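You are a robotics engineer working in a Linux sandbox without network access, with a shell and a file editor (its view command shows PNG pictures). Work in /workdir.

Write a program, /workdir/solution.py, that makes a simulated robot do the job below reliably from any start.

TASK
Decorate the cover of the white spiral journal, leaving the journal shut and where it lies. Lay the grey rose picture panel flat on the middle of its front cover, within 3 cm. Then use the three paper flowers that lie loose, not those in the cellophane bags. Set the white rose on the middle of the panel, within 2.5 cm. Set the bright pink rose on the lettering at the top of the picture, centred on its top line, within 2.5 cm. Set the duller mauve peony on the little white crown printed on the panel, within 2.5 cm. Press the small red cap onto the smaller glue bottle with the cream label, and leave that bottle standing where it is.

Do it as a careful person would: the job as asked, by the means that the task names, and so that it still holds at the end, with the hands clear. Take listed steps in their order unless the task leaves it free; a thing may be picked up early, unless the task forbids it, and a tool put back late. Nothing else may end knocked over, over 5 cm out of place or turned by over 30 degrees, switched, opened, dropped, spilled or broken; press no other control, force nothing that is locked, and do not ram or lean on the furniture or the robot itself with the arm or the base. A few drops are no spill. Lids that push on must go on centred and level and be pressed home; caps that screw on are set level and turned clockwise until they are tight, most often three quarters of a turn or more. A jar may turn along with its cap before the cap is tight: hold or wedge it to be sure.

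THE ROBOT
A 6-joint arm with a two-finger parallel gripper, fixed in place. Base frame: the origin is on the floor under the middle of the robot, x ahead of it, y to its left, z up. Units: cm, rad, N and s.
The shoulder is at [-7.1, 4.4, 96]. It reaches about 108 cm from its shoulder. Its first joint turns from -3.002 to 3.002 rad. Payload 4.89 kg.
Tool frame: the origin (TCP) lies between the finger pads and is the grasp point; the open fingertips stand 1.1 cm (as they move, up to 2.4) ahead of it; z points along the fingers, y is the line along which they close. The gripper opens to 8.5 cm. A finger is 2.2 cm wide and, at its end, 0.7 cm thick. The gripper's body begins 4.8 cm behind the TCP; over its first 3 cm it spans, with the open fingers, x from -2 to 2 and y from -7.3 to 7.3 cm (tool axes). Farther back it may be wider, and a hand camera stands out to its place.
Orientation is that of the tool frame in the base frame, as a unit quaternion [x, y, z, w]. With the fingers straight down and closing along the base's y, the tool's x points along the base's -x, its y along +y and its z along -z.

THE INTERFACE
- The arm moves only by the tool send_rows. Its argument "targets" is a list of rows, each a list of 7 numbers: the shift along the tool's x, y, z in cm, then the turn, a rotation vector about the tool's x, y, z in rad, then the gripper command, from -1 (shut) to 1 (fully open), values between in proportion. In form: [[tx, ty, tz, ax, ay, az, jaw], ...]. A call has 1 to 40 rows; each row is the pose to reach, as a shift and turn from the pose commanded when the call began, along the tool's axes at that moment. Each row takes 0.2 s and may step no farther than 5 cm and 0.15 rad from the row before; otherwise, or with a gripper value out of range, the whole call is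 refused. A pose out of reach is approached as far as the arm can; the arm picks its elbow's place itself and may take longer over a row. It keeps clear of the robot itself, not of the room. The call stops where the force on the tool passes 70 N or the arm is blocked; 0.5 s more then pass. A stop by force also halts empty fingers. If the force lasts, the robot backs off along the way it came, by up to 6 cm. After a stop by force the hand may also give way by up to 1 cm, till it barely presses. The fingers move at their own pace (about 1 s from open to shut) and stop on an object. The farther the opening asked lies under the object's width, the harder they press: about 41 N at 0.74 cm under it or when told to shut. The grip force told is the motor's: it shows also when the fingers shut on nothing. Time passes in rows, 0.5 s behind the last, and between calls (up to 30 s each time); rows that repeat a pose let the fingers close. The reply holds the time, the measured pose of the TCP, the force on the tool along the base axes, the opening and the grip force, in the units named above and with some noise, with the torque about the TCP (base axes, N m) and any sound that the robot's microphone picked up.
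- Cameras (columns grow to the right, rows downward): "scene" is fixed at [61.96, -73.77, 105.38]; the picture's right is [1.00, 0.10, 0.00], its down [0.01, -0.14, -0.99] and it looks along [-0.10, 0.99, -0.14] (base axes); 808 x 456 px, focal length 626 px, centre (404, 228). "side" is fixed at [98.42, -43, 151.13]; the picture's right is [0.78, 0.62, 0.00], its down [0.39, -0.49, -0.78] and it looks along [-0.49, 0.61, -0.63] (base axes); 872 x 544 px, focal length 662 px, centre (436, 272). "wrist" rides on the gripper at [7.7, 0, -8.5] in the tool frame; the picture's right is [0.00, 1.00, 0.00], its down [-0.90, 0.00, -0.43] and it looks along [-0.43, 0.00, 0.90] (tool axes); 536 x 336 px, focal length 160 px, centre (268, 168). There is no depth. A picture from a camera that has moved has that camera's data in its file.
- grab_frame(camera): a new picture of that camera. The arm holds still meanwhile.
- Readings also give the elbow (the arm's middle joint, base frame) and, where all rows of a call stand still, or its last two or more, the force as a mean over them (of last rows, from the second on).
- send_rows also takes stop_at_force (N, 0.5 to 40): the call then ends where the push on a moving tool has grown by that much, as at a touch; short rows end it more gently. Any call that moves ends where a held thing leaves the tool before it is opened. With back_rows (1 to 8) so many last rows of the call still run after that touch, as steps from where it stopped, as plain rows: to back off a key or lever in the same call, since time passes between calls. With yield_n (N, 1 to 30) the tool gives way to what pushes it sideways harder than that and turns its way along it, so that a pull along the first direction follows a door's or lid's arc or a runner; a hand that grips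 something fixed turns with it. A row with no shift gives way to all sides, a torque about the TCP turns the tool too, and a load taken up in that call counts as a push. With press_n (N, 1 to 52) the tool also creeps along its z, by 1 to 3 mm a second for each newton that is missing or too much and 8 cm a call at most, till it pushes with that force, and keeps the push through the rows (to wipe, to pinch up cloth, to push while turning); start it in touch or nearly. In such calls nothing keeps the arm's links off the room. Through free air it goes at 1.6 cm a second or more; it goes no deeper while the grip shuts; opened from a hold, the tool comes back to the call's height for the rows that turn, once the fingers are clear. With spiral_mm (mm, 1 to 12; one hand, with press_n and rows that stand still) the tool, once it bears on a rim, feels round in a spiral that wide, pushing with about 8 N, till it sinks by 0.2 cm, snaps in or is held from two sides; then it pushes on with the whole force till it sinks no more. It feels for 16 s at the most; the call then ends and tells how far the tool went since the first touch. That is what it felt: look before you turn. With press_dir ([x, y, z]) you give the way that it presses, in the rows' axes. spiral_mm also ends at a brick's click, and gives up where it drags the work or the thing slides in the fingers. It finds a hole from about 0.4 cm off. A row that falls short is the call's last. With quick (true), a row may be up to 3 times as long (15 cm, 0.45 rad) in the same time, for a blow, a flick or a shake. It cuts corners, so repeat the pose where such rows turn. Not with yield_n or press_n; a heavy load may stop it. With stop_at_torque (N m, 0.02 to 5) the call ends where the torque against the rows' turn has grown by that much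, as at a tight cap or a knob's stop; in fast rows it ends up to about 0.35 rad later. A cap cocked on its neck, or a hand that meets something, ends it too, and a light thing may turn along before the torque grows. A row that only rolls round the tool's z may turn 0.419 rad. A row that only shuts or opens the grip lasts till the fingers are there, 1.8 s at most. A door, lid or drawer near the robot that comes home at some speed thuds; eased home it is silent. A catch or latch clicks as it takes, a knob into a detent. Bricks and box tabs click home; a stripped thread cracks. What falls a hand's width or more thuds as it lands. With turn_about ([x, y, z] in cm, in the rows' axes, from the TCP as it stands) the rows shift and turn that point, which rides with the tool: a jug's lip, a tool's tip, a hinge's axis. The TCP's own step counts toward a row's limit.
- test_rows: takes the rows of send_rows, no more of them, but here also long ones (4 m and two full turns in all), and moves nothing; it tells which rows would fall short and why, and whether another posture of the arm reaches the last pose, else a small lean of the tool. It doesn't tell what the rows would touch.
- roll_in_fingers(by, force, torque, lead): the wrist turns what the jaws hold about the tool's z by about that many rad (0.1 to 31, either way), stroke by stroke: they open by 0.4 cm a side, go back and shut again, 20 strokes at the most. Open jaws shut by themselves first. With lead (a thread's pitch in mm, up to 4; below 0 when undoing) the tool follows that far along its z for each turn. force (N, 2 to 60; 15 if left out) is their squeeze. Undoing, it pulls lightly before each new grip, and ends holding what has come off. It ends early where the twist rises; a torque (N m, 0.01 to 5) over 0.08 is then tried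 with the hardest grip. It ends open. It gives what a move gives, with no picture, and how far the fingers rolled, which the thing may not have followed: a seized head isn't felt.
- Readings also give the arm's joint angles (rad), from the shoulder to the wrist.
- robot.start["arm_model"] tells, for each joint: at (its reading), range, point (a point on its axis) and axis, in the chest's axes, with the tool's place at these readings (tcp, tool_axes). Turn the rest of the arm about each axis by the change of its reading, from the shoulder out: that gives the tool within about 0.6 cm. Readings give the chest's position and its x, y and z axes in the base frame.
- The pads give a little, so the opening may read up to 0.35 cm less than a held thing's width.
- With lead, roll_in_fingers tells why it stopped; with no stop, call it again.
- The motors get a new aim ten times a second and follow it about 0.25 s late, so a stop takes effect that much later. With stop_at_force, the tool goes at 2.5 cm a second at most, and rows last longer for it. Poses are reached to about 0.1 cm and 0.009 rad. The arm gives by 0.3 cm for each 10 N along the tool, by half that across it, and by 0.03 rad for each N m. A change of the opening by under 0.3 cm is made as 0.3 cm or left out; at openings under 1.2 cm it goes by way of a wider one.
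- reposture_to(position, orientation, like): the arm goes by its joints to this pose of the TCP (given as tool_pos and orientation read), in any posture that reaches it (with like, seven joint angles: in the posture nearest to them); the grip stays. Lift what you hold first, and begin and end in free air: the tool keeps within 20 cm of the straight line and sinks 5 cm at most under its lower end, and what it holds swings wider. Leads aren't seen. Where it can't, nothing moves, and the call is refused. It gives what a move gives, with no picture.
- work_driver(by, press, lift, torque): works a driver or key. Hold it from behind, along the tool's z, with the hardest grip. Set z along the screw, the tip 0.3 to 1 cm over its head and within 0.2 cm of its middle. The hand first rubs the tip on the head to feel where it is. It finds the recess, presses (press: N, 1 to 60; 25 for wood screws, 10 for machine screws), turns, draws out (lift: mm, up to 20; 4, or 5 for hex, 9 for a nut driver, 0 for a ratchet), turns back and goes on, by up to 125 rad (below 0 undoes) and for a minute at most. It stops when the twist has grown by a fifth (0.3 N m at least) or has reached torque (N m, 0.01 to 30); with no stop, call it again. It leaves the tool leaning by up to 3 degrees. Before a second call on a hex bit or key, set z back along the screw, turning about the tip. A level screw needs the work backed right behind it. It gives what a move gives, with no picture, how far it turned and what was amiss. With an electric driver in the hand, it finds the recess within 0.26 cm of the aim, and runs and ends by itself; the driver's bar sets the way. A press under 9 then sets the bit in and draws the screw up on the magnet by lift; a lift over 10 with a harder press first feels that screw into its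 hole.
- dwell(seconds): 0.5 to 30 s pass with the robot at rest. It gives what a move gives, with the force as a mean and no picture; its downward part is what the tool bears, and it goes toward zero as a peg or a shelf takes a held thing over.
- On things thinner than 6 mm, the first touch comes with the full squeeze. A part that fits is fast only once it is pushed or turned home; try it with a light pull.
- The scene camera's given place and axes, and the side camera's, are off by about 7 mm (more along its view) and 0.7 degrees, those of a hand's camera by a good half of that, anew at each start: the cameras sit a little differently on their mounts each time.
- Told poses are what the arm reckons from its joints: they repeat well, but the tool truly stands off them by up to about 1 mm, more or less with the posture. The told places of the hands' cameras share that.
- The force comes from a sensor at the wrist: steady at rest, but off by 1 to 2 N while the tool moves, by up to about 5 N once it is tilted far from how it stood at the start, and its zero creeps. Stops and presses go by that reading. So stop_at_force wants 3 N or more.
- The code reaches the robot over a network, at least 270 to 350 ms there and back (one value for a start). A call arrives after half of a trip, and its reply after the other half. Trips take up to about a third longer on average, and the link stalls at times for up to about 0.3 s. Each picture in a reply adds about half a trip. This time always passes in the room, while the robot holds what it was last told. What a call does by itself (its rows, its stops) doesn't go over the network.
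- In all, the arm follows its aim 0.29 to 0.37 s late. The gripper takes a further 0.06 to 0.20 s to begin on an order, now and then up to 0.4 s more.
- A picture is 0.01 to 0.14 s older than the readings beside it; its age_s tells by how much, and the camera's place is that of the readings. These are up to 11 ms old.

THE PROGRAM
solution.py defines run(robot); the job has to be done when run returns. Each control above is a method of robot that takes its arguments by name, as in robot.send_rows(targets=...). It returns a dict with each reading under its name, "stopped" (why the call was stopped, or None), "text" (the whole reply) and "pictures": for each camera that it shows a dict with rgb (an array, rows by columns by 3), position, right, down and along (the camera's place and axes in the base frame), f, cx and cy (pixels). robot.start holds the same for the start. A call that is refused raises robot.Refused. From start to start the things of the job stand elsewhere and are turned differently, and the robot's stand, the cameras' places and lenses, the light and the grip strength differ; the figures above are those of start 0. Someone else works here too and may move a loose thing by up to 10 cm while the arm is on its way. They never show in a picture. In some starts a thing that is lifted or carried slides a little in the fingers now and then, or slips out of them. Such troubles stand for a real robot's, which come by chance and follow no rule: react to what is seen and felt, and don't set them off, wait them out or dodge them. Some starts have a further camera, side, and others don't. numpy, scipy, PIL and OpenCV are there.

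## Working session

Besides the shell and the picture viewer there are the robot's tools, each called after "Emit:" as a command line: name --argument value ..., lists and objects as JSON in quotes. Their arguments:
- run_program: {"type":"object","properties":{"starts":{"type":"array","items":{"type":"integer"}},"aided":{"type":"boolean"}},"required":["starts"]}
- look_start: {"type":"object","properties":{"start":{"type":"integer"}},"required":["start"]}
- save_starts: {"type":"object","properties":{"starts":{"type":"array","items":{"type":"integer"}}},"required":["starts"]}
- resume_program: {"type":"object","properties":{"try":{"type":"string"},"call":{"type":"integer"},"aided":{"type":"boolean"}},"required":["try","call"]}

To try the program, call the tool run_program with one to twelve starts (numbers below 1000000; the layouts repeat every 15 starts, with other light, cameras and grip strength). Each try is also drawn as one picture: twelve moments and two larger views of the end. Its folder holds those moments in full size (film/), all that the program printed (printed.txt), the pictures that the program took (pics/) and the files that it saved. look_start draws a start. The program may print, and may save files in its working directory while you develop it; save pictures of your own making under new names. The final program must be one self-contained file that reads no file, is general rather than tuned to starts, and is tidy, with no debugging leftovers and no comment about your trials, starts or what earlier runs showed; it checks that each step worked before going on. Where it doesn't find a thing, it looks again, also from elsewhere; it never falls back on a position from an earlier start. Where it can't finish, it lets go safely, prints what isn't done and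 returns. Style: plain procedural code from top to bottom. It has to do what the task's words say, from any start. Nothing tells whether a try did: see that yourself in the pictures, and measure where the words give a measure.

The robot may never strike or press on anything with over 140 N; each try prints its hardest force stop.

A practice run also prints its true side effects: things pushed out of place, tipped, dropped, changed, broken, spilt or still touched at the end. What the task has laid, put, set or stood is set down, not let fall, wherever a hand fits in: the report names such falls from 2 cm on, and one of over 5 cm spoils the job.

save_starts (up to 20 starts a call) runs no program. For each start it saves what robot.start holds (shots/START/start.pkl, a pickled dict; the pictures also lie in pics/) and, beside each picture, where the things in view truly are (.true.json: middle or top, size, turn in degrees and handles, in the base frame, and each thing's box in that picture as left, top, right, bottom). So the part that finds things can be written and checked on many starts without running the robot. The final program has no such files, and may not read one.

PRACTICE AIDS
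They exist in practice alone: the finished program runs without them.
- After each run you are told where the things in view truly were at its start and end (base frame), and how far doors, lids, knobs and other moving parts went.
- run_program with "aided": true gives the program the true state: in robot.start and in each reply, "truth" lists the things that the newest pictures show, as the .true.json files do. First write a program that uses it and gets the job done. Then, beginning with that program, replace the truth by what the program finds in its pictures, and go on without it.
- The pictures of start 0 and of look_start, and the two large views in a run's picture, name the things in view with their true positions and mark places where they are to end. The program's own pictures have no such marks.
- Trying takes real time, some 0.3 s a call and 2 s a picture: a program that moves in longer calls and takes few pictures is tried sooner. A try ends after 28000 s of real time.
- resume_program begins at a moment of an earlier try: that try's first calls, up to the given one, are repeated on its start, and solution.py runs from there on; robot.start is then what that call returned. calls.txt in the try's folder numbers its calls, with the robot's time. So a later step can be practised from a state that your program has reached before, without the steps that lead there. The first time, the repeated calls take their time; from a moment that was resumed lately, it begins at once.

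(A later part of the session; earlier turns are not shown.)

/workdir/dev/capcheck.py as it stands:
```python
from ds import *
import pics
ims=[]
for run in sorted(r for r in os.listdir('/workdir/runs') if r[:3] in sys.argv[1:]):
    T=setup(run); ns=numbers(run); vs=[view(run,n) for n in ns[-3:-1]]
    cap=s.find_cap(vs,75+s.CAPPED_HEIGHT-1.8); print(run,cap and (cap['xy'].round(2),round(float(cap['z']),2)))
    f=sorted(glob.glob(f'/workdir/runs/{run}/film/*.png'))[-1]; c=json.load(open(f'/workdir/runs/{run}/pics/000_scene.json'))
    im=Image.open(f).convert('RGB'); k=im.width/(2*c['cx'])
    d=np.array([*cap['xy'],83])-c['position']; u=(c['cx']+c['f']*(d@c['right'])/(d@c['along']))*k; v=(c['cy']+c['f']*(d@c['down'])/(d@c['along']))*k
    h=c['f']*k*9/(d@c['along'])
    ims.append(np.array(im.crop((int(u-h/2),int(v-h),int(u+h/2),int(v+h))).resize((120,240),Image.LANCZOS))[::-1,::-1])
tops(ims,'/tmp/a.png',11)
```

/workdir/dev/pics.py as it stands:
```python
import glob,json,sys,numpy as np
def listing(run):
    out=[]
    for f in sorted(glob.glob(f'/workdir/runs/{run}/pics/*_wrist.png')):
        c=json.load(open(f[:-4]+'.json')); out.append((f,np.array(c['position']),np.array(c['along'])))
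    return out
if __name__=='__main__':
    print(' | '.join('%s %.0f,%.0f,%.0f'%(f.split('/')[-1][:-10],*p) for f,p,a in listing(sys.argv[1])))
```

View /tmp/a.png

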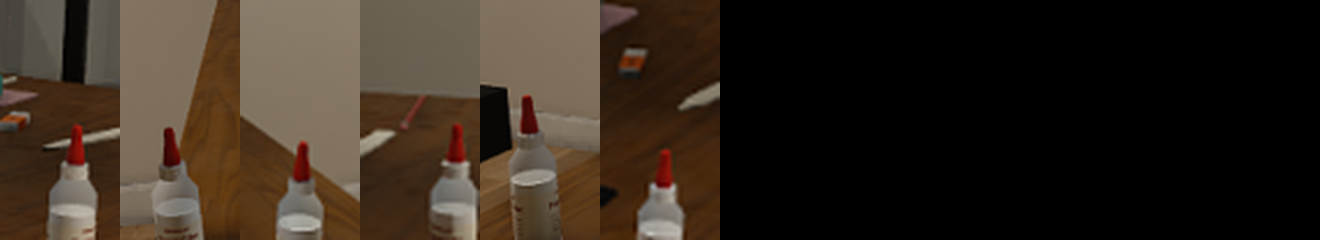

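Emit:
run_program --starts '[2037,2038,2039,2040,2041,2042]'

```text
start 2037: the program ran to its end; ended at 434 s after 253 calls; force stops 0; side effects: none; picture: runs/086_start2037/film.png
truly, at the start (base frame, cm): rose picture panel middle [41.7, 53.0, 75.1], turned -90.0 degrees; front of the white journal top [91.0, 21.2, 77.0], turned -90.0 degrees; full-blown white paper rose middle [77.9, 37.5, 76.0], turned -90.0 degrees; full-blown pink paper rose middle [78.7, 40.8, 76.0], turned -90.0 degrees; back of the picture panel, along its top edge top [47.1, 53.0, 75.0], turned 90.0 degrees; paper peony middle [69.9, 38.3, 76.0], turned -90.0 degrees; lower right corner of the picture panel top [38.1, 50.2, 75.1], turned -90.0 degrees; paper glue bottle middle [36.9, 24.2, 80.6], turned -21.0 degrees; red nozzle cap middle [44.0, -5.0, 76.4], turned -90.0 degrees; small pale pink paper rose middle [66.6, -5.1, 75.9], turned 89.0 degrees; ivory paper rosebud middle [65.6, -2.6, 75.7], turned -12.0 degrees; small pale pink paper rose middle [67.8, -2.2, 75.9], turned -120.0 degrees; tacky glue bottle middle [67.0, -28.0, 81.5], turned 85.0 degrees; pale pink paper rosebud middle [68.9, -4.2, 75.8], turned 155.0 degrees; small pale pink paper rose middle [70.0, -6.2, 75.9], turned 96.0 degrees; small pale pink paper rose middle [69.6, -1.2, 76.4], turned 119.0 degrees
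truly, at the end (base frame, cm): rose picture panel middle [90.9, 21.4, 77.1], turned -89.0 degrees; front of the white journal top [91.0, 21.2, 77.0], turned -90.0 degrees; full-blown white paper rose middle [91.4, 21.3, 78.0], turned -98.0 degrees; full-blown pink paper rose middle [95.7, 21.4, 78.0], turned -170.0 degrees; back of the picture panel, along its top edge top [96.3, 21.5, 77.0], turned 91.0 degrees; paper peony middle [87.8, 17.0, 78.0], turned -80.0 degrees; lower right corner of the picture panel top [87.3, 18.6, 77.2], turned -89.0 degrees; paper glue bottle middle [37.0, 24.2, 80.6], turned -21.0 degrees; white journal cover middle [91.0, 22.0, 76.9], turned to -0.0 degrees (shut 0.0, open 180.0); first chipboard page of the white journal middle [91.0, 22.2, 76.7], turned to -0.0 degrees (shut 0.0, open 180.0); second chipboard page of the white journal middle [91.0, 22.2, 76.5], turned to -0.0 degrees (shut 0.0, open 180.0); third chipboard page of the white journal middle [91.0, 22.2, 76.3], turned to -0.0 degrees (shut 0.0, open 180.0); fourth chipboard page of the white journal middle [91.0, 22.2, 76.2], turned to -0.0 degrees (shut 0.0, open 180.0); fifth chipboard page of the white journal middle [91.0, 22.2, 76.0], turned to -0.0 degrees (shut 0.0, open 180.0); sixth chipboard page of the white journal middle [91.0, 22.2, 75.8], turned to -0.0 degrees (shut 0.0, open 180.0); seventh chipboard page of the white journal middle [91.0, 22.2, 75.7], turned to -0.0 degrees (shut 0.0, open 180.0)
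truly, parts that move: lamp shade turns from -35 (shut) to 20 (open) degrees: 0 at the start, 0 to 0 on the way, 0 at the end; white journal cover turns from 0 (shut) to 180 (open) degrees: -0 at the start, -0 to -0 on the way, -0 at the end; first chipboard page of the white journal turns from 0 (shut) to 180 (open) degrees: -0 at the start, -0 to -0 on the way, -0 at the end; second chipboard page of the white journal turns from 0 (shut) to 180 (open) degrees: -0 at the start, -0 to -0 on the way, -0 at the end; third chipboard page of the white journal turns from 0 (shut) to 180 (open) degrees: -0 at the start, -0 to -0 on the way, -0 at the end; fourth chipboard page of the white journal turns from 0 (shut) to 180 (open) degrees: -0 at the start, -0 to -0 on the way, -0 at the end; fifth chipboard page of the white journal turns from 0 (shut) to 180 (open) degrees: -0 at the start, -0 to -0 on the way, -0 at the end; sixth chipboard page of the white journal turns from 0 (shut) to 180 (open) degrees: -0 at the start, -0 to -0 on the way, -0 at the end
All done.

start 2038: the program ran to its end; ended at 536 s after 308 calls; force stops 0; side effects: none; picture: runs/086_start2038/film.png
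truly, at the start (base frame, cm): rose picture panel middle [37.3, 51.5, 75.1], turned -90.0 degrees; front of the white journal top [91.0, 21.2, 77.0], turned -90.0 degrees; full-blown white paper rose middle [79.8, 35.4, 76.0], turned 68.0 degrees; full-blown pink paper rose middle [78.7, 40.8, 76.0], turned -90.0 degrees; back of the picture panel, along its top edge top [42.7, 51.5, 75.0], turned 90.0 degrees; paper peony middle [59.9, 37.0, 76.0], turned -90.0 degrees; lower right corner of the picture panel top [33.7, 48.7, 75.1], turned -90.0 degrees; paper glue bottle middle [44.9, 9.2, 80.6], turned 45.0 degrees; red nozzle cap middle [44.0, -5.0, 76.4], turned -90.0 degrees; gold stud middle [60.1, -12.9, 75.4], turned -90.0 degrees; small pale pink paper rose middle [66.6, -5.1, 75.9], turned 89.0 degrees; ivory paper rosebud middle [65.6, -2.6, 75.7], turned -12.0 degrees; small pale pink paper rose middle [67.8, -2.2, 75.9], turned -120.0 degrees; tacky glue bottle middle [67.0, -28.0, 81.5], turned 85.0 degrees; pale pink paper rosebud middle [68.9, -4.2, 75.8], turned 155.0 degrees; small pale pink paper rose middle [70.0, -6.2, 75.9], turned 96.0 degrees
truly, at the end (base frame, cm): rose picture panel middle [91.0, 21.5, 77.1], turned -90.0 degrees; front of the white journal top [91.0, 21.2, 77.0], turned -90.0 degrees; full-blown white paper rose middle [91.2, 21.7, 78.0], turned 31.0 degrees; full-blown pink paper rose middle [95.9, 21.6, 78.0], turned -173.0 degrees; back of the picture panel, along its top edge top [96.4, 21.5, 77.0], turned 90.0 degrees; paper peony middle [85.4, 18.3, 78.0], turned -159.0 degrees; lower right corner of the picture panel top [87.4, 18.7, 77.2], turned -90.0 degrees; paper glue bottle middle [44.9, 9.2, 80.6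], turned 45.0 degrees; white journal cover middle [91.0, 22.0, 76.9], turned to -0.0 degrees (shut 0.0, open 180.0); first chipboard page of the white journal middle [91.0, 22.2, 76.7], turned to -0.0 degrees (shut 0.0, open 180.0); second chipboard page of the white journal middle [91.0, 22.2, 76.5], turned to -0.0 degrees (shut 0.0, open 180.0); third chipboard page of the white journal middle [91.0, 22.2, 76.3], turned to -0.0 degrees (shut 0.0, open 180.0); fourth chipboard page of the white journal middle [91.0, 22.2, 76.2], turned to -0.0 degrees (shut 0.0, open 180.0); fifth chipboard page of the white journal middle [91.0, 22.2, 76.0], turned to -0.0 degrees (shut 0.0, open 180.0); sixth chipboard page of the white journal middle [91.0, 22.2, 75.8], turned to -0.0 degrees (shut 0.0, open 180.0); seventh chipboard page of the white journal middle [91.0, 22.2, 75.7], turned to -0.0 degrees (shut 0.0, open 180.0)
truly, parts that move: lamp shade turns from -35 (shut) to 20 (open) degrees: 0 at the start, 0 to 0 on the way, 0 at the end; white journal cover turns from 0 (shut) to 180 (open) degrees: -0 at the start, -0 to -0 on the way, -0 at the end; first chipboard page of the white journal turns from 0 (shut) to 180 (open) degrees: -0 at the start, -0 to -0 on the way, -0 at the end; second chipboard page of the white journal turns from 0 (shut) to 180 (open) degrees: -0 at the start, -0 to -0 on the way, -0 at the end; third chipboard page of the white journal turns from 0 (shut) to 180 (open) degrees: -0 at the start, -0 to -0 on the way, -0 at the end; fourth chipboard page of the white journal turns from 0 (shut) to 180 (open) degrees: -0 at the start, -0 to -0 on the way, -0 at the end; fifth chipboard page of the white journal turns from 0 (shut) to 180 (open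) degrees: -0 at the start, -0 to -0 on the way, -0 at the end; sixth chipboard page of the white journal turns from 0 (shut) to 180 (open) degrees: -0 at the start, -0 to -0 on the way, -0 at the end
Trouble: the panel is not in the fingers
All done.

start 2039: the program ran to its end; ended at 407 s after 237 calls; force stops 0; side effects: none; picture: runs/086_start2039/film.png
truly, at the start (base frame, cm): rose picture panel middle [38.9, 59.9, 75.1], turned -90.0 degrees; front of the white journal top [96.0, 26.2, 77.0], turned -90.0 degrees; full-blown white paper rose middle [82.9, 42.5, 76.0], turned -90.0 degrees; full-blown pink paper rose middle [83.7, 45.8, 76.0], turned -90.0 degrees; back of the picture panel, along its top edge top [44.3, 59.9, 75.0], turned 90.0 degrees; paper peony middle [67.1, 44.8, 76.0], turned -90.0 degrees; lower right corner of the picture panel top [35.3, 57.1, 75.1], turned -90.0 degrees; paper glue bottle middle [40.9, 17.5, 80.6], turned 85.0 degrees
truly, at the end (base frame, cm): rose picture panel middle [96.0, 26.4, 77.1], turned -90.0 degrees; front of the white journal top [96.0, 26.2, 77.0], turned -90.0 degrees; full-blown white paper rose middle [96.4, 26.5, 78.0], turned -133.0 degrees; full-blown pink paper rose middle [101.3, 26.4, 78.0], turned -167.0 degrees; back of the picture panel, along its top edge top [101.4, 26.4, 77.0], turned 90.0 degrees; paper peony middle [92.8, 21.9, 78.0], turned -91.0 degrees; lower right corner of the picture panel top [92.4, 23.6, 77.2], turned -90.0 degrees; paper glue bottle middle [41.0, 17.5, 80.6], turned 85.0 degrees; white journal cover middle [96.0, 27.0, 76.9], turned to -0.0 degrees (shut 0.0, open 180.0); first chipboard page of the white journal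 middle [96.0, 27.2, 76.7], turned to -0.0 degrees (shut 0.0, open 180.0); second chipboard page of the white journal middle [96.0, 27.2, 76.5], turned to -0.0 degrees (shut 0.0, open 180.0); third chipboard page of the white journal middle [96.0, 27.2, 76.3], turned to -0.0 degrees (shut 0.0, open 180.0); fourth chipboard page of the white journal middle [96.0, 27.2, 76.2], turned to -0.0 degrees (shut 0.0, open 180.0); sixth chipboard page of the white journal middle [96.0, 27.2, 75.8], turned to -0.0 degrees (shut 0.0, open 180.0); seventh chipboard page of the white journal middle [96.0, 27.2, 75.7], turned to -0.0 degrees (shut 0.0, open 180.0); eighth chipboard page of the white journal middle [96.0, 27.2, 75.5], turned to -0.0 degrees (shut 0.0, open 180.0)
truly, parts that move: white journal cover turns from 0 (shut) to 180 (open) degrees: -0 at the start, -0 to -0 on the way, -0 at the end; first chipboard page of the white journal turns from 0 (shut) to 180 (open) degrees: -0 at the start, -0 to -0 on the way, -0 at the end; second chipboard page of the white journal turns from 0 (shut) to 180 (open) degrees: -0 at the start, -0 to -0 on the way, -0 at the end; third chipboard page of the white journal turns from 0 (shut) to 180 (open) degrees: -0 at the start, -0 to -0 on the way, -0 at the end; fourth chipboard page of the white journal turns from 0 (shut) to 180 (open) degrees: -0 at the start, -0 to -0 on the way, -0 at the end; sixth chipboard page of the white journal turns from 0 (shut) to 180 (open) degrees: -0 at the start, -0 to -0 on the way, -0 at the end; seventh chipboard page of the white journal turns from 0 (shut) to 180 (open) degrees: -0 at the start, -0 to -0 on the way, -0 at the end; eighth chipboard page of the white journal turns from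 0 (shut) to 180 (open) degrees: -0 at the start, -0 to -0 on the way, -0 at the end
All done.

start 2040: the program ran to its end; ended at 428 s after 245 calls; force stops 0; side effects: none; picture: runs/086_start2040/film.png
truly, at the start (base frame, cm): rose picture panel middle [37.4, 58.8, 75.1], turned -90.0 degrees; front of the white journal top [91.0, 26.2, 77.0], turned -90.0 degrees; full-blown white paper rose middle [77.9, 42.5, 76.0], turned -90.0 degrees; full-blown pink paper rose middle [78.7, 45.8, 76.0], turned -90.0 degrees; back of the picture panel, along its top edge top [42.8, 58.8, 75.0], turned 90.0 degrees; paper peony middle [58.5, 41.4, 76.0], turned -90.0 degrees; lower right corner of the picture panel top [33.8, 56.0, 75.1], turned -90.0 degrees; paper glue bottle middle [34.7, 12.8, 80.6], turned 157.0 degrees; white card offcut middle [52.5, 63.0, 75.0], its own corners [[52.2, 68.0, 75.0], [51.5, 58.1, 75.0], [52.9, 58.0, 75.0], [53.6, 67.9, 75.0]], 100% lying open
truly, at the end (base frame, cm): rose picture panel middle [91.8, 26.5, 77.1], turned -89.0 degrees; front of the white journal top [91.0, 26.2, 77.0], turned -90.0 degrees; full-blown white paper rose middle [92.2, 26.4, 78.0], turned -132.0 degrees; full-blown pink paper rose middle [97.0, 26.5, 78.0], turned -154.0 degrees; back of the picture panel, along its top edge top [97.2, 26.6, 77.0], turned 91.0 degrees; paper peony middle [88.3, 22.1, 78.0], turned -94.0 degrees; lower right corner of the picture panel top [88.3, 23.7, 77.2], turned -89.0 degrees; paper glue bottle middle [34.9, 13.0, 80.6], turned 157.0 degrees; white journal cover middle [91.0, 27.0, 76.9], turned to -0.0 degrees (shut 0.0, open 180.0); first chipboard page of the white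 journal middle [91.0, 27.2, 76.7], turned to -0.0 degrees (shut 0.0, open 180.0); second chipboard page of the white journal middle [91.0, 27.2, 76.5], turned to -0.0 degrees (shut 0.0, open 180.0); third chipboard page of the white journal middle [91.0, 27.2, 76.3], turned to -0.0 degrees (shut 0.0, open 180.0); fourth chipboard page of the white journal middle [91.0, 27.2, 76.2], turned to -0.0 degrees (shut 0.0, open 180.0); fifth chipboard page of the white journal middle [91.0, 27.2, 76.0], turned to -0.0 degrees (shut 0.0, open 180.0); sixth chipboard page of the white journal middle [91.0, 27.2, 75.8], turned to -0.0 degrees (shut 0.0, open 180.0); seventh chipboard page of the white journal middle [91.0, 27.2, 75.7], turned to -0.0 degrees (shut 0.0, open 180.0)
truly, parts that move: white journal cover turns from 0 (shut) to 180 (open) degrees: -0 at the start, -0 to -0 on the way, -0 at the end; first chipboard page of the white journal turns from 0 (shut) to 180 (open) degrees: -0 at the start, -0 to -0 on the way, -0 at the end; second chipboard page of the white journal turns from 0 (shut) to 180 (open) degrees: -0 at the start, -0 to -0 on the way, -0 at the end; third chipboard page of the white journal turns from 0 (shut) to 180 (open) degrees: -0 at the start, -0 to -0 on the way, -0 at the end; fourth chipboard page of the white journal turns from 0 (shut) to 180 (open) degrees: -0 at the start, -0 to -0 on the way, -0 at the end; fifth chipboard page of the white journal turns from 0 (shut) to 180 (open) degrees: -0 at the start, -0 to -0 on the way, -0 at the end; sixth chipboard page of the white journal turns from 0 (shut) to 180 (open) degrees: -0 at the start, -0 to -0 on the way, -0 at the end; seventh chipboard page of the white journal turns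 from 0 (shut) to 180 (open) degrees: -0 at the start, -0 to -0 on the way, -0 at the end
All done.

start 2041: the program ran to its end; ended at 482 s after 289 calls; force stops 0; side effects: none; picture: runs/086_start2041/film.png
truly, at the start (base frame, cm): rose picture panel middle [48.9, 52.2, 75.1], turned -90.0 degrees; front of the white journal top [96.0, 21.2, 77.0], turned -90.0 degrees; full-blown white paper rose middle [82.9, 37.5, 76.0], turned -90.0 degrees; full-blown pink paper rose middle [83.7, 40.8, 76.0], turned -90.0 degrees; back of the picture panel, along its top edge top [54.3, 52.2, 75.0], turned 90.0 degrees; paper peony middle [70.7, 38.3, 76.0], turned -90.0 degrees; lower right corner of the picture panel top [45.3, 49.4, 75.1], turned -90.0 degrees; paper glue bottle middle [41.4, 13.4, 80.6], turned -144.0 degrees; red nozzle cap middle [49.0, -5.0, 76.4], turned -90.0 degrees; ivory paper rosebud middle [70.6, -2.6, 75.7], turned -12.0 degrees; small pale pink paper rose middle [71.6, -5.1, 75.9], turned 89.0 degrees; small pale pink paper rose middle [72.8, -2.2, 75.9], turned -120.0 degrees; pale pink paper rosebud middle [73.9, -4.2, 75.8], turned 155.0 degrees; small pale pink paper rose middle [74.6, -1.2, 76.4], turned 119.0 degrees; small pale pink paper rose middle [75.0, -6.2, 75.9], turned 96.0 degrees; tacky glue bottle middle [72.0, -28.0, 81.5], turned 85.0 degrees
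truly, at the end (base frame, cm): rose picture panel middle [96.4, 21.7, 77.1], turned -90.0 degrees; front of the white journal top [96.0, 21.2, 77.0], turned -90.0 degrees; full-blown white paper rose middle [96.8, 21.4, 78.0], turned -130.0 degrees; full-blown pink paper rose middle [101.5, 21.7, 78.0], turned -157.0 degrees; back of the picture panel, along its top edge top [101.8, 21.7, 77.0], turned 90.0 degrees; paper peony middle [91.9, 17.4, 78.0], turned -129.0 degrees; lower right corner of the picture panel top [92.8, 18.9, 77.2], turned -90.0 degrees; paper glue bottle middle [41.4, 13.3, 80.6], turned -144.0 degrees; white journal cover middle [96.0, 22.0, 76.9], turned to -0.0 degrees (shut 0.0, open 180.0); first chipboard page of the white journal middle [96.0, 22.2, 76.7], turned to -0.0 degrees (shut 0.0, open 180.0); second chipboard page of the white journal middle [96.0, 22.3, 76.5], turned to -0.0 degrees (shut 0.0, open 180.0); third chipboard page of the white journal middle [96.0, 22.2, 76.3], turned to -0.0 degrees (shut 0.0, open 180.0); fourth chipboard page of the white journal middle [96.0, 22.2, 76.2], turned to -0.0 degrees (shut 0.0, open 180.0); fifth chipboard page of the white journal middle [96.0, 22.3, 76.0], turned to -0.0 degrees (shut 0.0, open 180.0); sixth chipboard page of the white journal middle [96.0, 22.2, 75.8], turned to -0.0 degrees (shut 0.0, open 180.0); seventh chipboard page of the white journal middle [96.0, 22.2, 75.7], turned to -0.0 degrees (shut 0.0, open 180.0)
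truly, parts that move: white journal cover turns from 0 (shut) to 180 (open) degrees: -0 at the start, -0 to -0 on the way, -0 at the end; first chipboard page of the white journal turns from 0 (shut) to 180 (open) degrees: -0 at the start, -0 to -0 on the way, -0 at the end; second chipboard page of the white journal turns from 0 (shut) to 180 (open) degrees: -0 at the start, -0 to -0 on the way, -0 at the end; third chipboard page of the white journal turns from 0 (shut) to 180 (open) degrees: -0 at the start, -0 to -0 on the way, -0 at the end; fourth chipboard page of the white journal turns from 0 (shut) to 180 (open) degrees: -0 at the start, -0 to -0 on the way, -0 at the end; fifth chipboard page of the white journal turns from 0 (shut) to 180 (open) degrees: -0 at the start, -0 to -0 on the way, -0 at the end; sixth chipboard page of the white journal turns from 0 (shut) to 180 (open) degrees: -0 at the start, -0 to -0 on the way, -0 at the end; seventh chipboard page of the white journal turns from 0 (shut) to 180 (open) degrees: -0 at the start, -0 to -0 on the way, -0 at the end
All done.

start 2042: the program ran to its end; ended at 430 s after 240 calls; force stops 0; side effects: none; picture: runs/086_start2042/film.png
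truly, at the start (base frame, cm): rose picture panel middle [28.0, 51.2, 75.1], turned -90.0 degrees; front of the white journal top [91.0, 21.2, 77.0], turned -90.0 degrees; full-blown white paper rose middle [77.9, 37.5, 76.0], turned -90.0 degrees; full-blown pink paper rose middle [78.7, 40.8, 76.0], turned -90.0 degrees; back of the picture panel, along its top edge top [33.4, 51.2, 75.0], turned 90.0 degrees; paper peony middle [54.1, 40.5, 76.0], turned -90.0 degrees; lower right corner of the picture panel top [24.4, 48.4, 75.1], turned -90.0 degrees; paper glue bottle middle [30.9, -14.9, 80.6], turned -172.0 degrees; card sheet middle [65.9, 21.1, 75.2], its own corners [[51.6, 31.8, 75.2], [52.2, 9.8, 75.2], [80.2, 10.5, 75.2], [79.6, 32.5, 75.2]], 100% lying open; red nozzle cap middle [44.0, -5.0, 76.4], turned -90.0 degrees; craft mat middle [74.2, 15.9, 75.1], turned -90.0 degrees; ivory paper rosebud middle [65.6, -2.6, 75.7], turned -12.0 degrees
truly, at the end (base frame, cm): rose picture panel middle [91.0, 21.6, 77.1], turned -89.0 degrees; front of the white journal top [91.0, 21.2, 77.0], turned -90.0 degrees; full-blown white paper rose middle [91.4, 21.5, 78.0], turned -106.0 degrees; full-blown pink paper rose middle [96.3, 21.5, 78.0], turned 175.0 degrees; back of the picture panel, along its top edge top [96.4, 21.7, 77.0], turned 91.0 degrees; paper peony middle [86.2, 18.4, 78.0], turned -166.0 degrees; lower right corner of the picture panel top [87.4, 18.7, 77.2], turned -89.0 degrees; paper glue bottle middle [30.9, -14.9, 80.6], turned -172.0 degrees; white journal cover middle [91.0, 22.0, 76.9], turned to -0.0 degrees (shut 0.0, open 180.0); first chipboard page of the white journal middle [91.0, 22.2, 76.7], turned to -0.0 degrees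 (shut 0.0, open 180.0); second chipboard page of the white journal middle [91.0, 22.2, 76.5], turned to -0.0 degrees (shut 0.0, open 180.0); third chipboard page of the white journal middle [91.0, 22.2, 76.3], turned to -0.0 degrees (shut 0.0, open 180.0); fourth chipboard page of the white journal middle [91.0, 22.2, 76.2], turned to -0.0 degrees (shut 0.0, open 180.0); fifth chipboard page of the white journal middle [91.0, 22.2, 76.0], turned to -0.0 degrees (shut 0.0, open 180.0); sixth chipboard page of the white journal middle [91.0, 22.2, 75.8], turned to -0.0 degrees (shut 0.0, open 180.0); seventh chipboard page of the white journal middle [91.0, 22.2, 75.7], turned to -0.0 degrees (shut 0.0, open 180.0)
truly, parts that move: white journal cover turns from 0 (shut) to 180 (open) degrees: -0 at the start, -0 to -0 on the way, -0 at the end; first chipboard page of the white journal turns from 0 (shut) to 180 (open) degrees: -0 at the start, -0 to -0 on the way, -0 at the end; second chipboard page of the white journal turns from 0 (shut) to 180 (open) degrees: -0 at the start, -0 to -0 on the way, -0 at the end; third chipboard page of the white journal turns from 0 (shut) to 180 (open) degrees: -0 at the start, -0 to -0 on the way, -0 at the end; fourth chipboard page of the white journal turns from 0 (shut) to 180 (open) degrees: -0 at the start, -0 to -0 on the way, -0 at the end; fifth chipboard page of the white journal turns from 0 (shut) to 180 (open) degrees: -0 at the start, -0 to -0 on the way, -0 at the end; sixth chipboard page of the white journal turns from 0 (shut) to 180 (open) degrees: -0 at the start, -0 to -0 on the way, -0 at the end; seventh chipboard page of the white journal turns from 0 (shut) to 180 (open) degrees: -0 at the start, -0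 to -0 on the way, -0 at the end
All done.
```

```bash
cd /workdir/dev && python3 capcheck.py 086 && cat ../runs/08[56]_*/printed.txt && cmp ../solution.py ../runs/086_start2042/solution.py && cmp ../solution.py ../runs/085_start2031/solution.py && echo same; grep -n -i "open(\|truth\|DEV\|pickle\|start [0-9]\|trial\|earlier run" ../solution.py
```

```text
086_start2037 (array([36.99, 24.25]), 85.1)
086_start2038 (array([44.77,  9.34]), 84.89)
086_start2039 (array([40.95, 17.54]), 84.98)
086_start2040 (array([34.86, 12.97]), 85.05)
086_start2041 (array([41.4 , 13.28]), 85.03)
086_start2042 (array([ 30.97, -14.93]), 85.31)
All done.
All done.
Trouble: the white rose is no longer where it was seen
All done.
All done.
All done.
All done.
All done.
Trouble: the panel is not in the fingers
All done.
All done.
All done.
All done.
All done.
same
```

View /tmp/a.png

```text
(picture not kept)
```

View /workdir/runs/086_start2038/film.png

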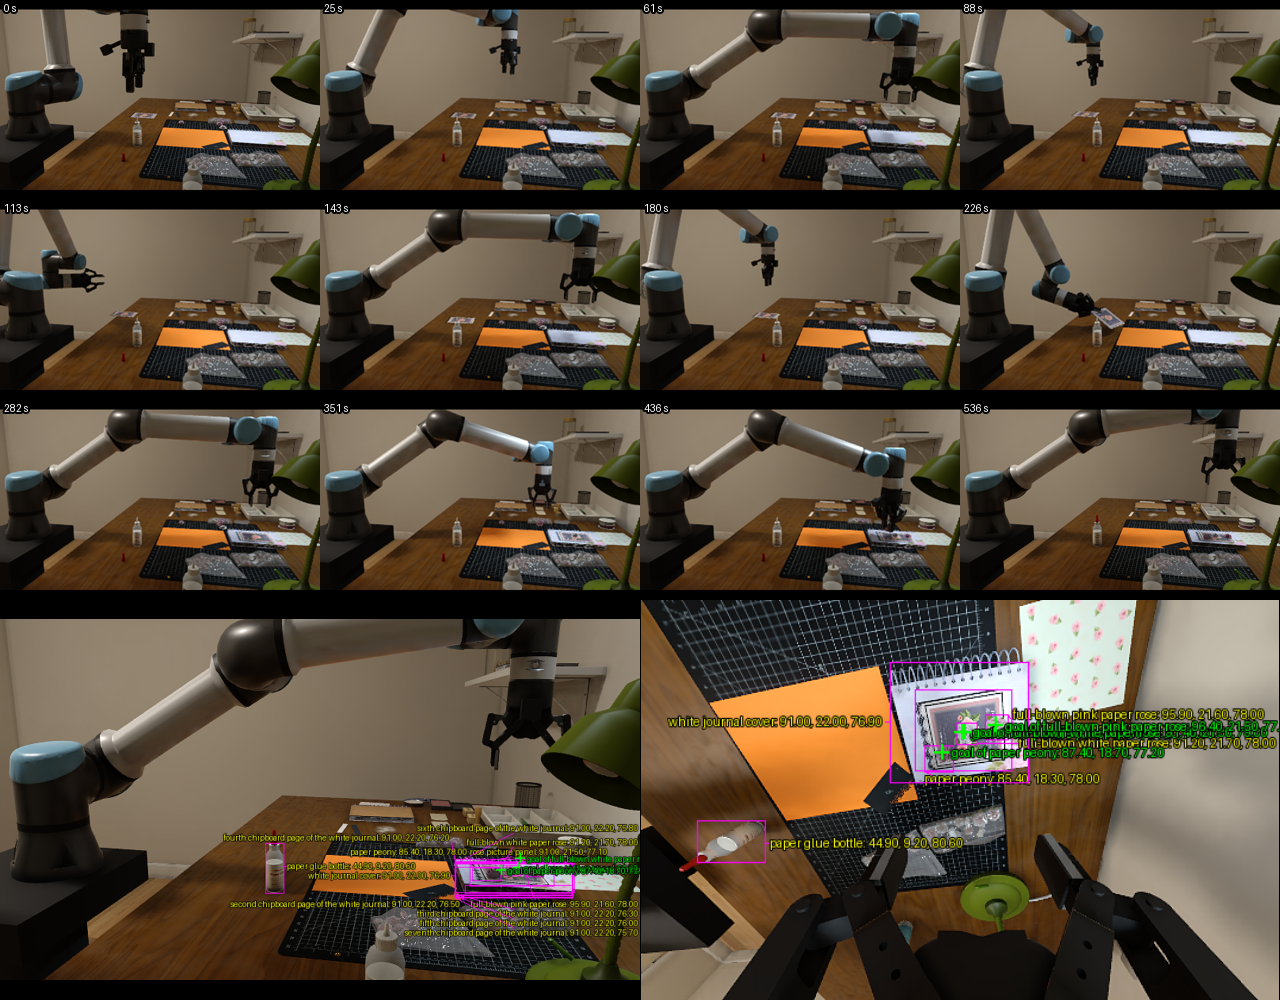

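```bash
cd /workdir && grep -v '# DEV$' dev/parts/3_camera.py; grep -v '# DEV$' dev/parts/4_find.py
```

```text
# ---------------------------------------------------------------- camera

def look():
    """A new wrist picture, with the camera's place as the robot tells it and a mask of the fingers."""
    picture = S['robot'].grab_frame(camera='wrist')['pictures']['wrist']
    rgb = np.ascontiguousarray(picture['rgb'], np.uint8)
    axes = Rotation.from_matrix(np.transpose([picture[k] for k in ('right', 'down', 'along')])).as_matrix()
    rows, columns = np.indices(rgb.shape[:2])
    down, aside = (rows - picture['cy']) / picture['f'], abs(columns - picture['cx']) / picture['f']
    gap = S['width'] / 25 - 0.06
    free = (down < 0.07) | ((aside < gap) & (down < 0.55)) | (aside > gap + 0.12 + 1.5 * down)
    return mounted(dict(rgb=rgb, free=np.uint8(free), f=picture['f'], centre=np.array([picture['cx'], picture['cy']]),
                        told_eye=np.array(picture['position'], float), told_axes=axes))


def mounted(view):
    """Correct the camera's place by the measured error of its mount."""
    view['eye'] = view['told_eye'] + view['told_axes'] @ S['mount'][:3]
    view['axes'] = view['told_axes'] @ Rotation.from_rotvec(S['mount'][3:]).as_matrix()
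    return view


def between_fingers(view):
    """The view with its lower part let in, for things that the dark fingers can't be taken for."""
    return dict(view, free=np.ones_like(view['free']))


def sample(view, points, image=None):
    """The picture's values at an array of points in space, and which of them are in sight."""
    d = (points - view['eye']) @ view['axes']
    uv = view['centre'] - 0.5 + view['f'] * d[..., :2] / np.maximum(d[..., 2:], 1e-3)
    uv = np.float32(np.clip(uv, -9999, 9999))
    return (cv2.remap(view['rgb'] if image is None else image, uv, None, cv2.INTER_LINEAR),
            cv2.remap(view['free'], uv, None, cv2.INTER_NEAREST) > 0)


def plane(middle, half, z, res, yaw=0.0):
    """A level grid of points; sampled, it gives the picture as seen from straight above."""
    gx, gy = (np.arange(-round(h / res), round(h / res) + 1) * res for h in np.broadcast_to(half, 2))
    xy = np.asarray(middle)[:2] + turned(np.stack(np.meshgrid(gx, gy, indexing='ij'), -1), yaw)
    return np.dstack([xy, np.full(xy.shape[:2], z)])


def blurred(image, sigma):
    return cv2.GaussianBlur(np.float32(image), (0, 0), sigma)


def paleness(rgb):
    """High on white, grey and pink things; low on wood, orange card and the black mat."""
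    red, blue = np.float32(rgb[..., 0]), np.float32(rgb[..., 2])
    return np.maximum(blue - 0.6 * np.maximum(red - 1.3 * blue, 0), 0)


def rough_table_height(views):
    """The height at which the views, laid on a level plane, agree best."""
    def agreement(z):
        shots = [sample(v, plane([60, 25], 35, z, 0.5)) for v in views]
        pairs = [(a[sa & sb], b[sa & sb]) for i, (a, sa) in enumerate(shots) for b, sb in shots[:i]]
        return np.corrcoef(*(np.concatenate(side).ravel() for side in zip(*pairs)))[0, 1]
    return max(np.arange(55.0, 90.0), key=agreement)


def table_features(view):
    """Spots on the table top: their places, rays in the camera's axes and descriptors."""
    grid = plane(view['eye'], 33, S['table'], 0.12)
    image, seen = sample(view, grid)
    grey = np.uint8(np.sqrt(image.mean(2) * 255))[::-1, ::-1]
    mask = cv2.erode(np.uint8(seen), np.ones((13, 13)))[::-1, ::-1]
    sift = cv2.SIFT_create(2500, contrastThreshold=0.015, enable_precise_upscale=True)
    spots, descriptors = sift.detectAndCompute(np.ascontiguousarray(grey), np.ascontiguousarray(mask))
    points = grid[-1, -1] - 0.12 * np.array([(s.pt[1], s.pt[0], 0) for s in spots])
    return points, (points - view['eye']) @ view['axes'], descriptors


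def pair_features(views):
    """Spots seen in two views, as rows of both view numbers and both rays."""
    features = [table_features(v) for v in views]
    pairs = []
    for i, (points_i, rays_i, looks_i) in enumerate(features):
        for j, (points_j, rays_j, looks_j) in enumerate(features[:i]):
            near = np.uint8(np.linalg.norm(points_i[:, None] - points_j, axis=2) < 4)
            for best in cv2.BFMatcher().knnMatch(looks_i, looks_j, k=2, mask=near):
                if len(best) == 2 and best[0].distance < min(220, 0.7 * best[1].distance):
                    pairs.append((i, j, *rays_i[best[0].queryIdx], *rays_j[best[0].trainIdx]))
    if len(pairs) < 40:
        raise Trouble('the table shows too little to calibrate the camera')
    return np.array(pairs)


def calibrate(felt_height=None):
    """Find the mount error and table height for which paired rays meet on the table."""
    eyes, axes = (np.array([v[key] for v in S['survey']]) for key in ('told_eye', 'told_axes'))
    pairs = S['pairs']
    first, second = pairs[:, :2].astype(int).T

    def hits(x, which, rays):
        eye = eyes[which] + axes[which] @ x[:3]
        rays = np.einsum('nij,nj->ni', axes[which], Rotation.from_rotvec(x[3:6]).apply(rays))
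        return eye[:, :2] + rays[:, :2] * ((x[6] - eye[:, 2]) / rays[:, 2])[:, None]

    def gaps(x):
        x = x if felt_height is None else np.append(x[:6], felt_height + 0.05)
        return np.ravel(hits(x, first, pairs[:, 2:5]) - hits(x, second, pairs[:, 5:]))

    x = np.append(S['mount'], S['table'])
    for scale in (0.5, 0.15, 0.07):
        x = optimize.least_squares(gaps, x, loss='cauchy', f_scale=scale, x_scale=[1, 1, 1, .02, .02, .02, 1]).x
    S['mount'], S['table'] = x[:6], x[6] - 0.05 if felt_height is None else felt_height
    for view in S['survey']:
        mounted(view)


# ---------------------------------------------------------------- finding flat things

def panel_drawing(x, y):
    """The panel's colours at x cm up and y cm left of its middle."""
    def box(x0, x1, y0, y1):
        return (x >= x0) & (x <= x1) & (y >= y0) & (y <= y1)

    def discs(*circles):
        return np.any([np.hypot(x - cx, y - cy) < r for cx, cy, r in circles], 0)

    colours = np.full(x.shape + (3,), 90, np.float32)
    colours[x > -6.1] = 205
    colours[box(-5.5, 6.2, -4.8, 4.75)] = 90
    colours[box(-5.3, 6.05, -4.6, 4.55)] = 205
    colours[box(-4.9, 5.6, -4.15, 4.15)] = (185, 155, 155)
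    colours[box(-4.3, 5.0, -3.5, 3.5)] = (104, 102, 116)
    colours[box(3.1, 4.9, -2.8, 2.7)] = (145, 142, 152)
    colours[box(-3.4, -2.8, -3.1, -1.8)] = 180
    colours[discs((1.4, -2.3, 0.75), (-1.3, -1.0, 0.65), (0.4, 2.6, 0.6), (1.9, 1.9, 0.5))] = (130, 145, 100)
    colours[discs((0.5, 0.15, 1.85), (-0.8, -2.4, 0.95), (2.1, -0.8, 0.45), (-0.4, 2.25, 0.4))] = (225, 182, 175)
    return colours


def cover_drawing(x, y):
    return np.float32((abs(x) < 10) & (abs(y) < 7.5))[..., None]


def correlation(image, seen, template, share):
    """Normalised correlation, over places where at least this share of the template is in sight."""
    def slide(a, b):
        return cv2.matchTemplate(np.float32(a), np.float32(b), cv2.TM_CCORR)
    ones = np.ones(template.shape[:2])
    image = (image - image[seen].mean(0)) * seen[..., None]
    template = template - template.mean((0, 1))
    n = np.maximum(slide(seen, ones), 1)
    ii, tt, it = slide((image ** 2).sum(2), ones), slide(seen, (template ** 2).sum(2)), slide(image, template)
    for k in range(image.shape[2]):
        i, t = slide(image[..., k], ones), slide(seen, template[..., k])
        ii, tt, it = ii - i * i / n, tt - t * t / n, it - i * t / n
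    return (n > share * ones.size) * it / np.sqrt(np.maximum(ii, 25 * n) * np.maximum(tt, 1e-3 * n))


def match_drawing(view, image, drawing, half, z, middle, reach, yaws, share):
    """Score, middle and yaw of the best fit of a drawing that lies at height z."""
    def template(res):
        fine = plane([0, 0], np.round(np.divide(half, res)) * res, 0, res / 4)
        return np.atleast_3d(blurred(drawing(fine[..., 0], fine[..., 1]), 1.0 / res))[::4, ::4]

    def shot(grid, res):
        values, seen = sample(view, grid, image)
        return np.atleast_3d(blurred(values, 0.2 / res)), seen

    coarse, fine, best = template(0.35), template(0.15), (0.0, middle[0], middle[1], 0.0)
    for yaw in yaws:
        grid = plane(middle, np.add(half, reach), z, 0.35, yaw)
        values, seen = shot(grid, 0.35)
        if seen.any():
            score = correlation(values, seen, coarse, share)
            i, j = np.unravel_index(score.argmax(), score.shape)
            best = max(best, (score[i, j], *grid[i + coarse.shape[0] // 2, j + coarse.shape[1] // 2, :2], yaw))
    if best[0] < 0.3:
        return 0.0, np.array(best[1:3]), best[3]

    def misfit(q):
        values, seen = shot(plane(q, half, z, 0.15, q[2] / 6), 0.15)
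        return -correlation(values, seen, fine, share - 0.03)[0, 0] if seen.any() else 0.0

    start = np.array([best[1], best[2], 6 * best[3]])
    fit = optimize.minimize(misfit, start, method='Nelder-Mead', options=dict(
        initial_simplex=start + 0.3 * np.eye(4, 3), xatol=0.02, fatol=1e-3))
    return -fit.fun, fit.x[:2], wrapped(fit.x[2] / 6)


def find_panel(views, z, near=None, reach=28, share=0.9, yaws=np.radians(np.arange(-180, 180, 10)), least=0.62):
    """The panel's middle and the direction of its top, or None."""
    fits = [match_drawing(v, v['rgb'], panel_drawing, (6.4, 5.0), z, v['eye'] if near is None else near, reach,
                          yaws, share) for v in views]
    score, xy, yaw = max(fits, key=lambda fit: fit[0])
    return dict(xy=xy, yaw=yaw, z=z) if score > least else None


def find_cover(views):
    """The middle of the white cover and the direction of its long side, or None."""
    z = S['table'] + COVER_HEIGHT
    fits = [match_drawing(v, np.clip(paleness(v['rgb']), 50, 140), cover_drawing, (12.6, 10.1), z, v['eye'], 28,
                          np.radians(np.arange(-90, 90, 7.5)), 0.99) for v in views]
    score, xy, yaw = max(fits, key=lambda fit: fit[0])
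    return dict(xy=xy, yaw=wrapped(2 * yaw) / 2, z=z) if score > 0.67 else None


def find_table_edge(views, near):
    """The x of the table's front edge: a long step in colour at the same place in several views."""
    grid = plane([near[0] - 22, near[1] - 12], (22, 28), S['table'], 0.1)
    steps = []
    for view in views:
        image, seen = sample(view, grid)
        image = blurred(np.log(image[..., 2] + 15.0), 1.2)
        seen = cv2.erode(np.uint8(seen), np.ones((9, 9))) & (grid[..., 0] < view['eye'][0] + 1)
        both = (seen[4:] & seen[:-4]) > 0
        step = np.where(both, abs(image[4:] - image[:-4]), np.nan)
        steps.append([np.nanpercentile(row, 40) if ok.mean() > 0.6 else np.nan for row, ok in zip(step, both)])
    steps = -np.sort(-np.nan_to_num(steps), axis=0)
    return grid[2:-2, 0, 0][steps[1].argmax()] if steps[1].max() > 0.1 else None


# ---------------------------------------------------------------- finding flowers

def fit_circle(points):
    x = np.linalg.lstsq(np.c_[2 * points, np.ones(len(points))], (points ** 2).sum(1), rcond=None)[0]
    return x[:2], np.sqrt(max(x[2] + x[:2] @ x[:2], 0))


def face_down(view, xy, floor):
    """Whether the flower at this place shows its green underside."""
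    red, green, blue = np.median(sample(view, plane(xy, 0.5, floor + 1.6, 0.1))[0], (0, 1))
    return green > 0.87 * red and green > 1.3 * blue


def head_outline(view, centre):
    """The circle that fits the rim of the pale patch at this place, or None."""
    res, rays, radii = 0.1, unit(np.arange(32) * np.pi / 16).T, np.arange(0.6, 2.5, 0.05)
    grid = plane(centre, 4, S['table'] + 0.9, res)
    image, seen = sample(view, grid)
    pale = blurred(paleness(image), 2.2)

    def on_rings(values, rings=(0.3, 0.6, 0.9)):
        xy = centre + rays[:, None] * np.asarray(rings)[:, None] - grid[0, 0, :2]
        return ndimage.map_coordinates(np.float32(values), np.moveaxis(xy / res, -1, 0), order=1, mode='nearest')

    for tolerance in (0.45, 0.3, 0.3, 0.25):
        inner, outer = np.median(on_rings(pale)), np.percentile(on_rings(pale, [2.3]), 35)
        outside = on_rings(pale, radii) < (inner + outer) / 2
        rim = radii[np.argmax(outside & np.roll(outside, -6, 1), 1)]
        good = outside[:, -10:].any(1) & (rim > 0.9) & (rim < 2.2)
        points = centre + rays * rim[:, None]
        for _ in range(2):
            if good.sum() < 9:
                return None
            centre, radius = fit_circle(points[good])
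            good = abs(np.linalg.norm(points - centre, axis=1) - radius) < tolerance
    if not 1.0 < radius < 2.05 or inner < 1.3 * outer + 8:
        return None
    red, green, blue = (on_rings(image[..., k]).mean() + 1 for k in range(3))
    ground = cv2.erode(blurred(paleness(image), 1), np.ones((5, 5)))
    return dict(xy=centre, radius=radius, roundness=good.mean() * on_rings(seen, [2.0]).min(),
                tint=(red + blue) / (2 * green), pale=blue > max(70, 0.95 * green),
                veil=np.median(on_rings(ground, [radius + 0.6])) / max(blue, 0.95 * green),
                face_down=face_down(view, centre, S['table']))


def flower_heads(view, reach=26):
    """Pale discs of a flower's size with bare ground round them; bagged flowers have a pale veil instead."""
    grid = plane(view['eye'], reach, S['table'] + 0.9, 0.2)
    image, seen = sample(view, grid)
    pale = np.log(paleness(image) + 30)
    blobs = blurred(pale, 3) - blurred(pale, 8)
    peaks = (blobs == cv2.dilate(blobs, np.ones((5, 5)))) & (blobs > 0.08) & seen
    heads = []
    for head in filter(None, (head_outline(view, seed) for seed in grid[peaks][:, :2])):
        misfits = {name: ((head['tint'] - f['tint']) / 0.035) ** 2 + ((head['radius'] - f['radius']) / 0.1) ** 2
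                   for name, f in FLOWERS.items()}
        clear = head['radius'] > 1.25 and head['roundness'] > 0.6 and head['veil'] < 0.52
        if head['face_down']:  # only one that has slipped out of the fingers can lie so
            names = S['taken'] - S['done']
        else:
            names = [min(misfits, key=misfits.get)] if head['pale'] and min(misfits.values()) < 16 else []
        if clear:
            heads.append(dict(head, names=names, quality=head['roundness'] - head['veil']))
    return heads


def head_near(view, name, xy):
    """Whether a close view still shows this flower at its place; the bare mat has no tint."""
    head = head_outline(between_fingers(view), xy)
    return (head is not None and head['roundness'] > 0.3 and distance(head['xy'], xy) < 1.1
            and (head['face_down'] or head['tint'] > 0.6 * FLOWERS[name]['tint'] + 0.385))


def on_panel(points, panel):
    return np.all(abs(turned(points[..., :2] - panel['xy'], -panel['yaw'])) < (PANEL_HALF_LENGTH + 0.6, 5.8), -1)


def on_cover(xy, margin=0.0):
    cover = S['cover']
    return bool(np.all(abs(turned(xy - cover['xy'], -cover['yaw'])) < np.add((10, 7.5), margin)))


def lies_loose(xy):
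    """Whether a flower seen here is on the table, and not the cover's print or the bottle from above."""
    return xy[0] > S['edge'] and not on_cover(xy) and (S['bottle'] is None or distance(xy, S['bottle']) > 6)


def find_flower(views, name):
    """Where most views show this flower lying loose on the table, or None."""
    sightings = [[h for h in flower_heads(v) if name in h['names'] and lies_loose(h['xy'])] for v in views]
    groups = []
    for head in sum(sightings, []):
        near = [[h for h in heads if distance(h['xy'], head['xy']) < 1] for heads in sightings]
        groups.append([heads[0] for heads in near if heads])
    best = max(groups, key=lambda group: sum(h['quality'] for h in group), default=[])
    return np.median([h['xy'] for h in best], 0) if len(best) > 1 else None


def find_changes(grid, old, new, seen, count):
    """The middles of up to so many flower-sized spots that differ between two pictures of the grid."""
    def shade_and_hue(image):
        red, green, blue = np.moveaxis(blurred(np.minimum(image, brightest - np.maximum(gain, 0)), 2.5), 2, 0)
        return np.dstack([(red + green + blue) / 0.6, (red - green) / 0.07, (blue - green) / 0.09])

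    old, new, brightest = np.log(np.float32(old) + 20), np.log(np.float32(new) + 20), np.log(272)
    gain = np.median((new - old)[seen & (np.maximum(old, new).max(2) < brightest - 0.08)], 0)
    old, new, slack = shade_and_hue(old), shade_and_hue(new - gain), np.ones((3, 3))
    change = np.maximum(new - cv2.dilate(old, slack), 0) + np.maximum(cv2.erode(old, slack) - new, 0)
    change = np.clip(np.linalg.norm(change, axis=2) - 0.15, 0, 0.6) / 0.6 * seen
    points, spots, gaps = grid[..., :2], [], np.full((1, *seen.shape), np.inf)
    for _ in range(count):
        rest = ndimage.gaussian_filter(change * (gaps.min(0) > 2), 11, mode='constant')
        if rest.max() < 0.22:
            break
        spots.append(points[np.unravel_index(rest.argmax(), rest.shape)])
        for _ in range(15):  # neighbours share out the change between them
            gaps = np.array([np.linalg.norm(points - spot, axis=2) for spot in spots])
            shares = change * (gaps == gaps.min(0)) * np.clip(2.3 - gaps, 0, 0.8)
            spots = [np.average(points, (0, 1), share) for share in shares]
    return spots


# ---------------------------------------------------------------- finding the cap and the bottle

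def red_spots(view, z):
    """Rays to the small red spots in a view; their size is judged as if they stood at height z."""
    red, green, blue = np.moveaxis(blurred(view['rgb'], 0.7), 2, 0)
    redness = (red - 2 * green + blue) / (red + green + blue + 30)
    labels, _ = ndimage.label(redness > 0.17)
    spots = []
    for k, box in enumerate(ndimage.find_objects(labels), 1):
        v, u = np.add(np.nonzero(labels[box] == k), [[box[0].start], [box[1].start]])
        rays = np.c_[(np.c_[u, v] + 0.5 - view['centre']) / view['f'], np.ones(len(u))] @ view['axes'].T
        if len(u) < 5 or redness[v, u].max() < 0.28 or not view['free'][v, u].all() or rays[:, 2].max() > -0.2:
            continue
        points = rays * ((z - view['eye'][2]) / rays[:, 2])[:, None]
        middle = np.average(points, 0, redness[v, u] - 0.15)
        sight = middle / np.linalg.norm(middle)
        spread = np.cov((points - np.outer(points @ sight, sight)).T)
        width, length = 4 * np.sqrt(abs(np.linalg.eigvalsh(spread)[1:]))
        if 0.7 < width < 1.9 and length < 4.4:
            spots.append(dict(eye=view['eye'], sight=sight, p=view['eye'] + middle, length=length,
                              wide_end=wide_end(points[:, :2])))
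    return spots


def wide_end(points):
    """A vector along a tapered patch of points toward its wide end; the clearer the taper, the longer it is."""
    points = points - points.mean(0)
    along, across = np.linalg.svd(points, full_matrices=False)[2]
    return along * np.mean((points @ along) * (points @ across) ** 2)


def crossing(eyes, sights):
    """The point nearest to some lines, and by how much they miss it."""
    across = [np.eye(len(s)) - np.outer(s, s) for s in sights]
    p = np.linalg.lstsq(np.vstack(across), np.concatenate([a @ e for a, e in zip(across, eyes)]), rcond=None)[0]
    return p, max(np.linalg.norm(a @ (p - e)) for a, e in zip(across, eyes))


def find_cap(views, z):
    """The small red thing within reach that most views show near height z, or None.

    From steeply above it looks long only if it lies on its side; its heading then points to its open end.
    """
    spots = [s for v in views for s in red_spots(v, z) if s['p'][0] > S['edge'] and distance(s['p'], ARM_AXIS) < 90]
    groups = [[t for t in spots if distance(s['p'], t['p']) < 1.5] for s in spots]
    for group in sorted(groups, key=lambda group: sum(s['sight'][2] for s in group)):
        length, taper = (np.mean([s[key] for s in group], 0) for key in ('length', 'wide_end'))
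        if len(group) > 1 and (length < 3 or np.linalg.norm(taper) > 0.012):
            p = crossing([s['eye'] for s in group], [s['sight'] for s in group])[0]
            return dict(xy=p[:2], z=p[2], lying=length > 2.55, heading=direction([0, 0], taper))
    return None


def bottle_likeness(view, grid):
    """How well a pale outline of the small bottle's width and height stands on each point of the grid."""
    pale = blurred(np.sqrt(paleness(view['rgb']) / 255 + 0.05), 0.8)
    away = (grid - view['eye']) * [1, 1, 0]
    away /= np.linalg.norm(away, axis=2, keepdims=True) + 1e-6
    left = np.cross(UP, away)
    seen = np.ones(grid.shape[:2], bool)

    def at(height, behind=0.0, beside=0.0):
        values, in_sight = sample(view, grid + height * UP + behind * away + beside * left, pale)
        seen[~in_sight] = False
        return values

    steps = [at(h, 0, 1.1 * side) - at(h, 0, 2.4 * side) for h in (3, 4.5, 6) for side in (-1, 1)]
    steps += [at(8.5) - at(8.5, 1.2, 2.1), at(8.5) - at(8.5, 1.2, -2.1), at(8.5) - at(NOZZLE_HEIGHT, 2.4),
              at(1.5) - at(0, -2.6)]
    return (np.mean(steps, 0) + np.min(steps, 0)) / 2 * seen, seen


def find_bottle(views, middle=(60, 15), reach=(45, 60), res=0.4, least=0.12):
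    """Where the small bottle stands, to within a centimetre, or None."""
    grid = plane(middle, reach, S['table'], res)
    likeness, seen = np.sum([bottle_likeness(v, grid) for v in views], 0)
    score = likeness / (seen + 0.7) * (grid[..., 0] > S['edge'])
    i, j = np.unravel_index(score.argmax(), score.shape)
    return grid[i, j, :2] if score[i, j] > least else None


def bottle_bearing(view, near):
    """The direction from the camera in which the bottle's outline is its own mirror image."""
    edges = np.sqrt(ndimage.gaussian_gradient_magnitude(np.sqrt(paleness(view['rgb']) + 10), 0.8))
    span = distance(view['eye'], near)

    def symmetry(angle):
        middle = view['eye'][:2] + (span - 0.8) * unit(angle)
        strip = sample(view, plane(middle, (3.0, 2.2), S['table'] + 8.5, 0.08, angle), edges)[0]
        return np.corrcoef(strip.ravel(), strip[:, ::-1].ravel())[0, 1]

    angles = direction(view['eye'], near) + np.arange(-1.0, 1.0, 0.02) / span
    return max(angles, key=symmetry)
```

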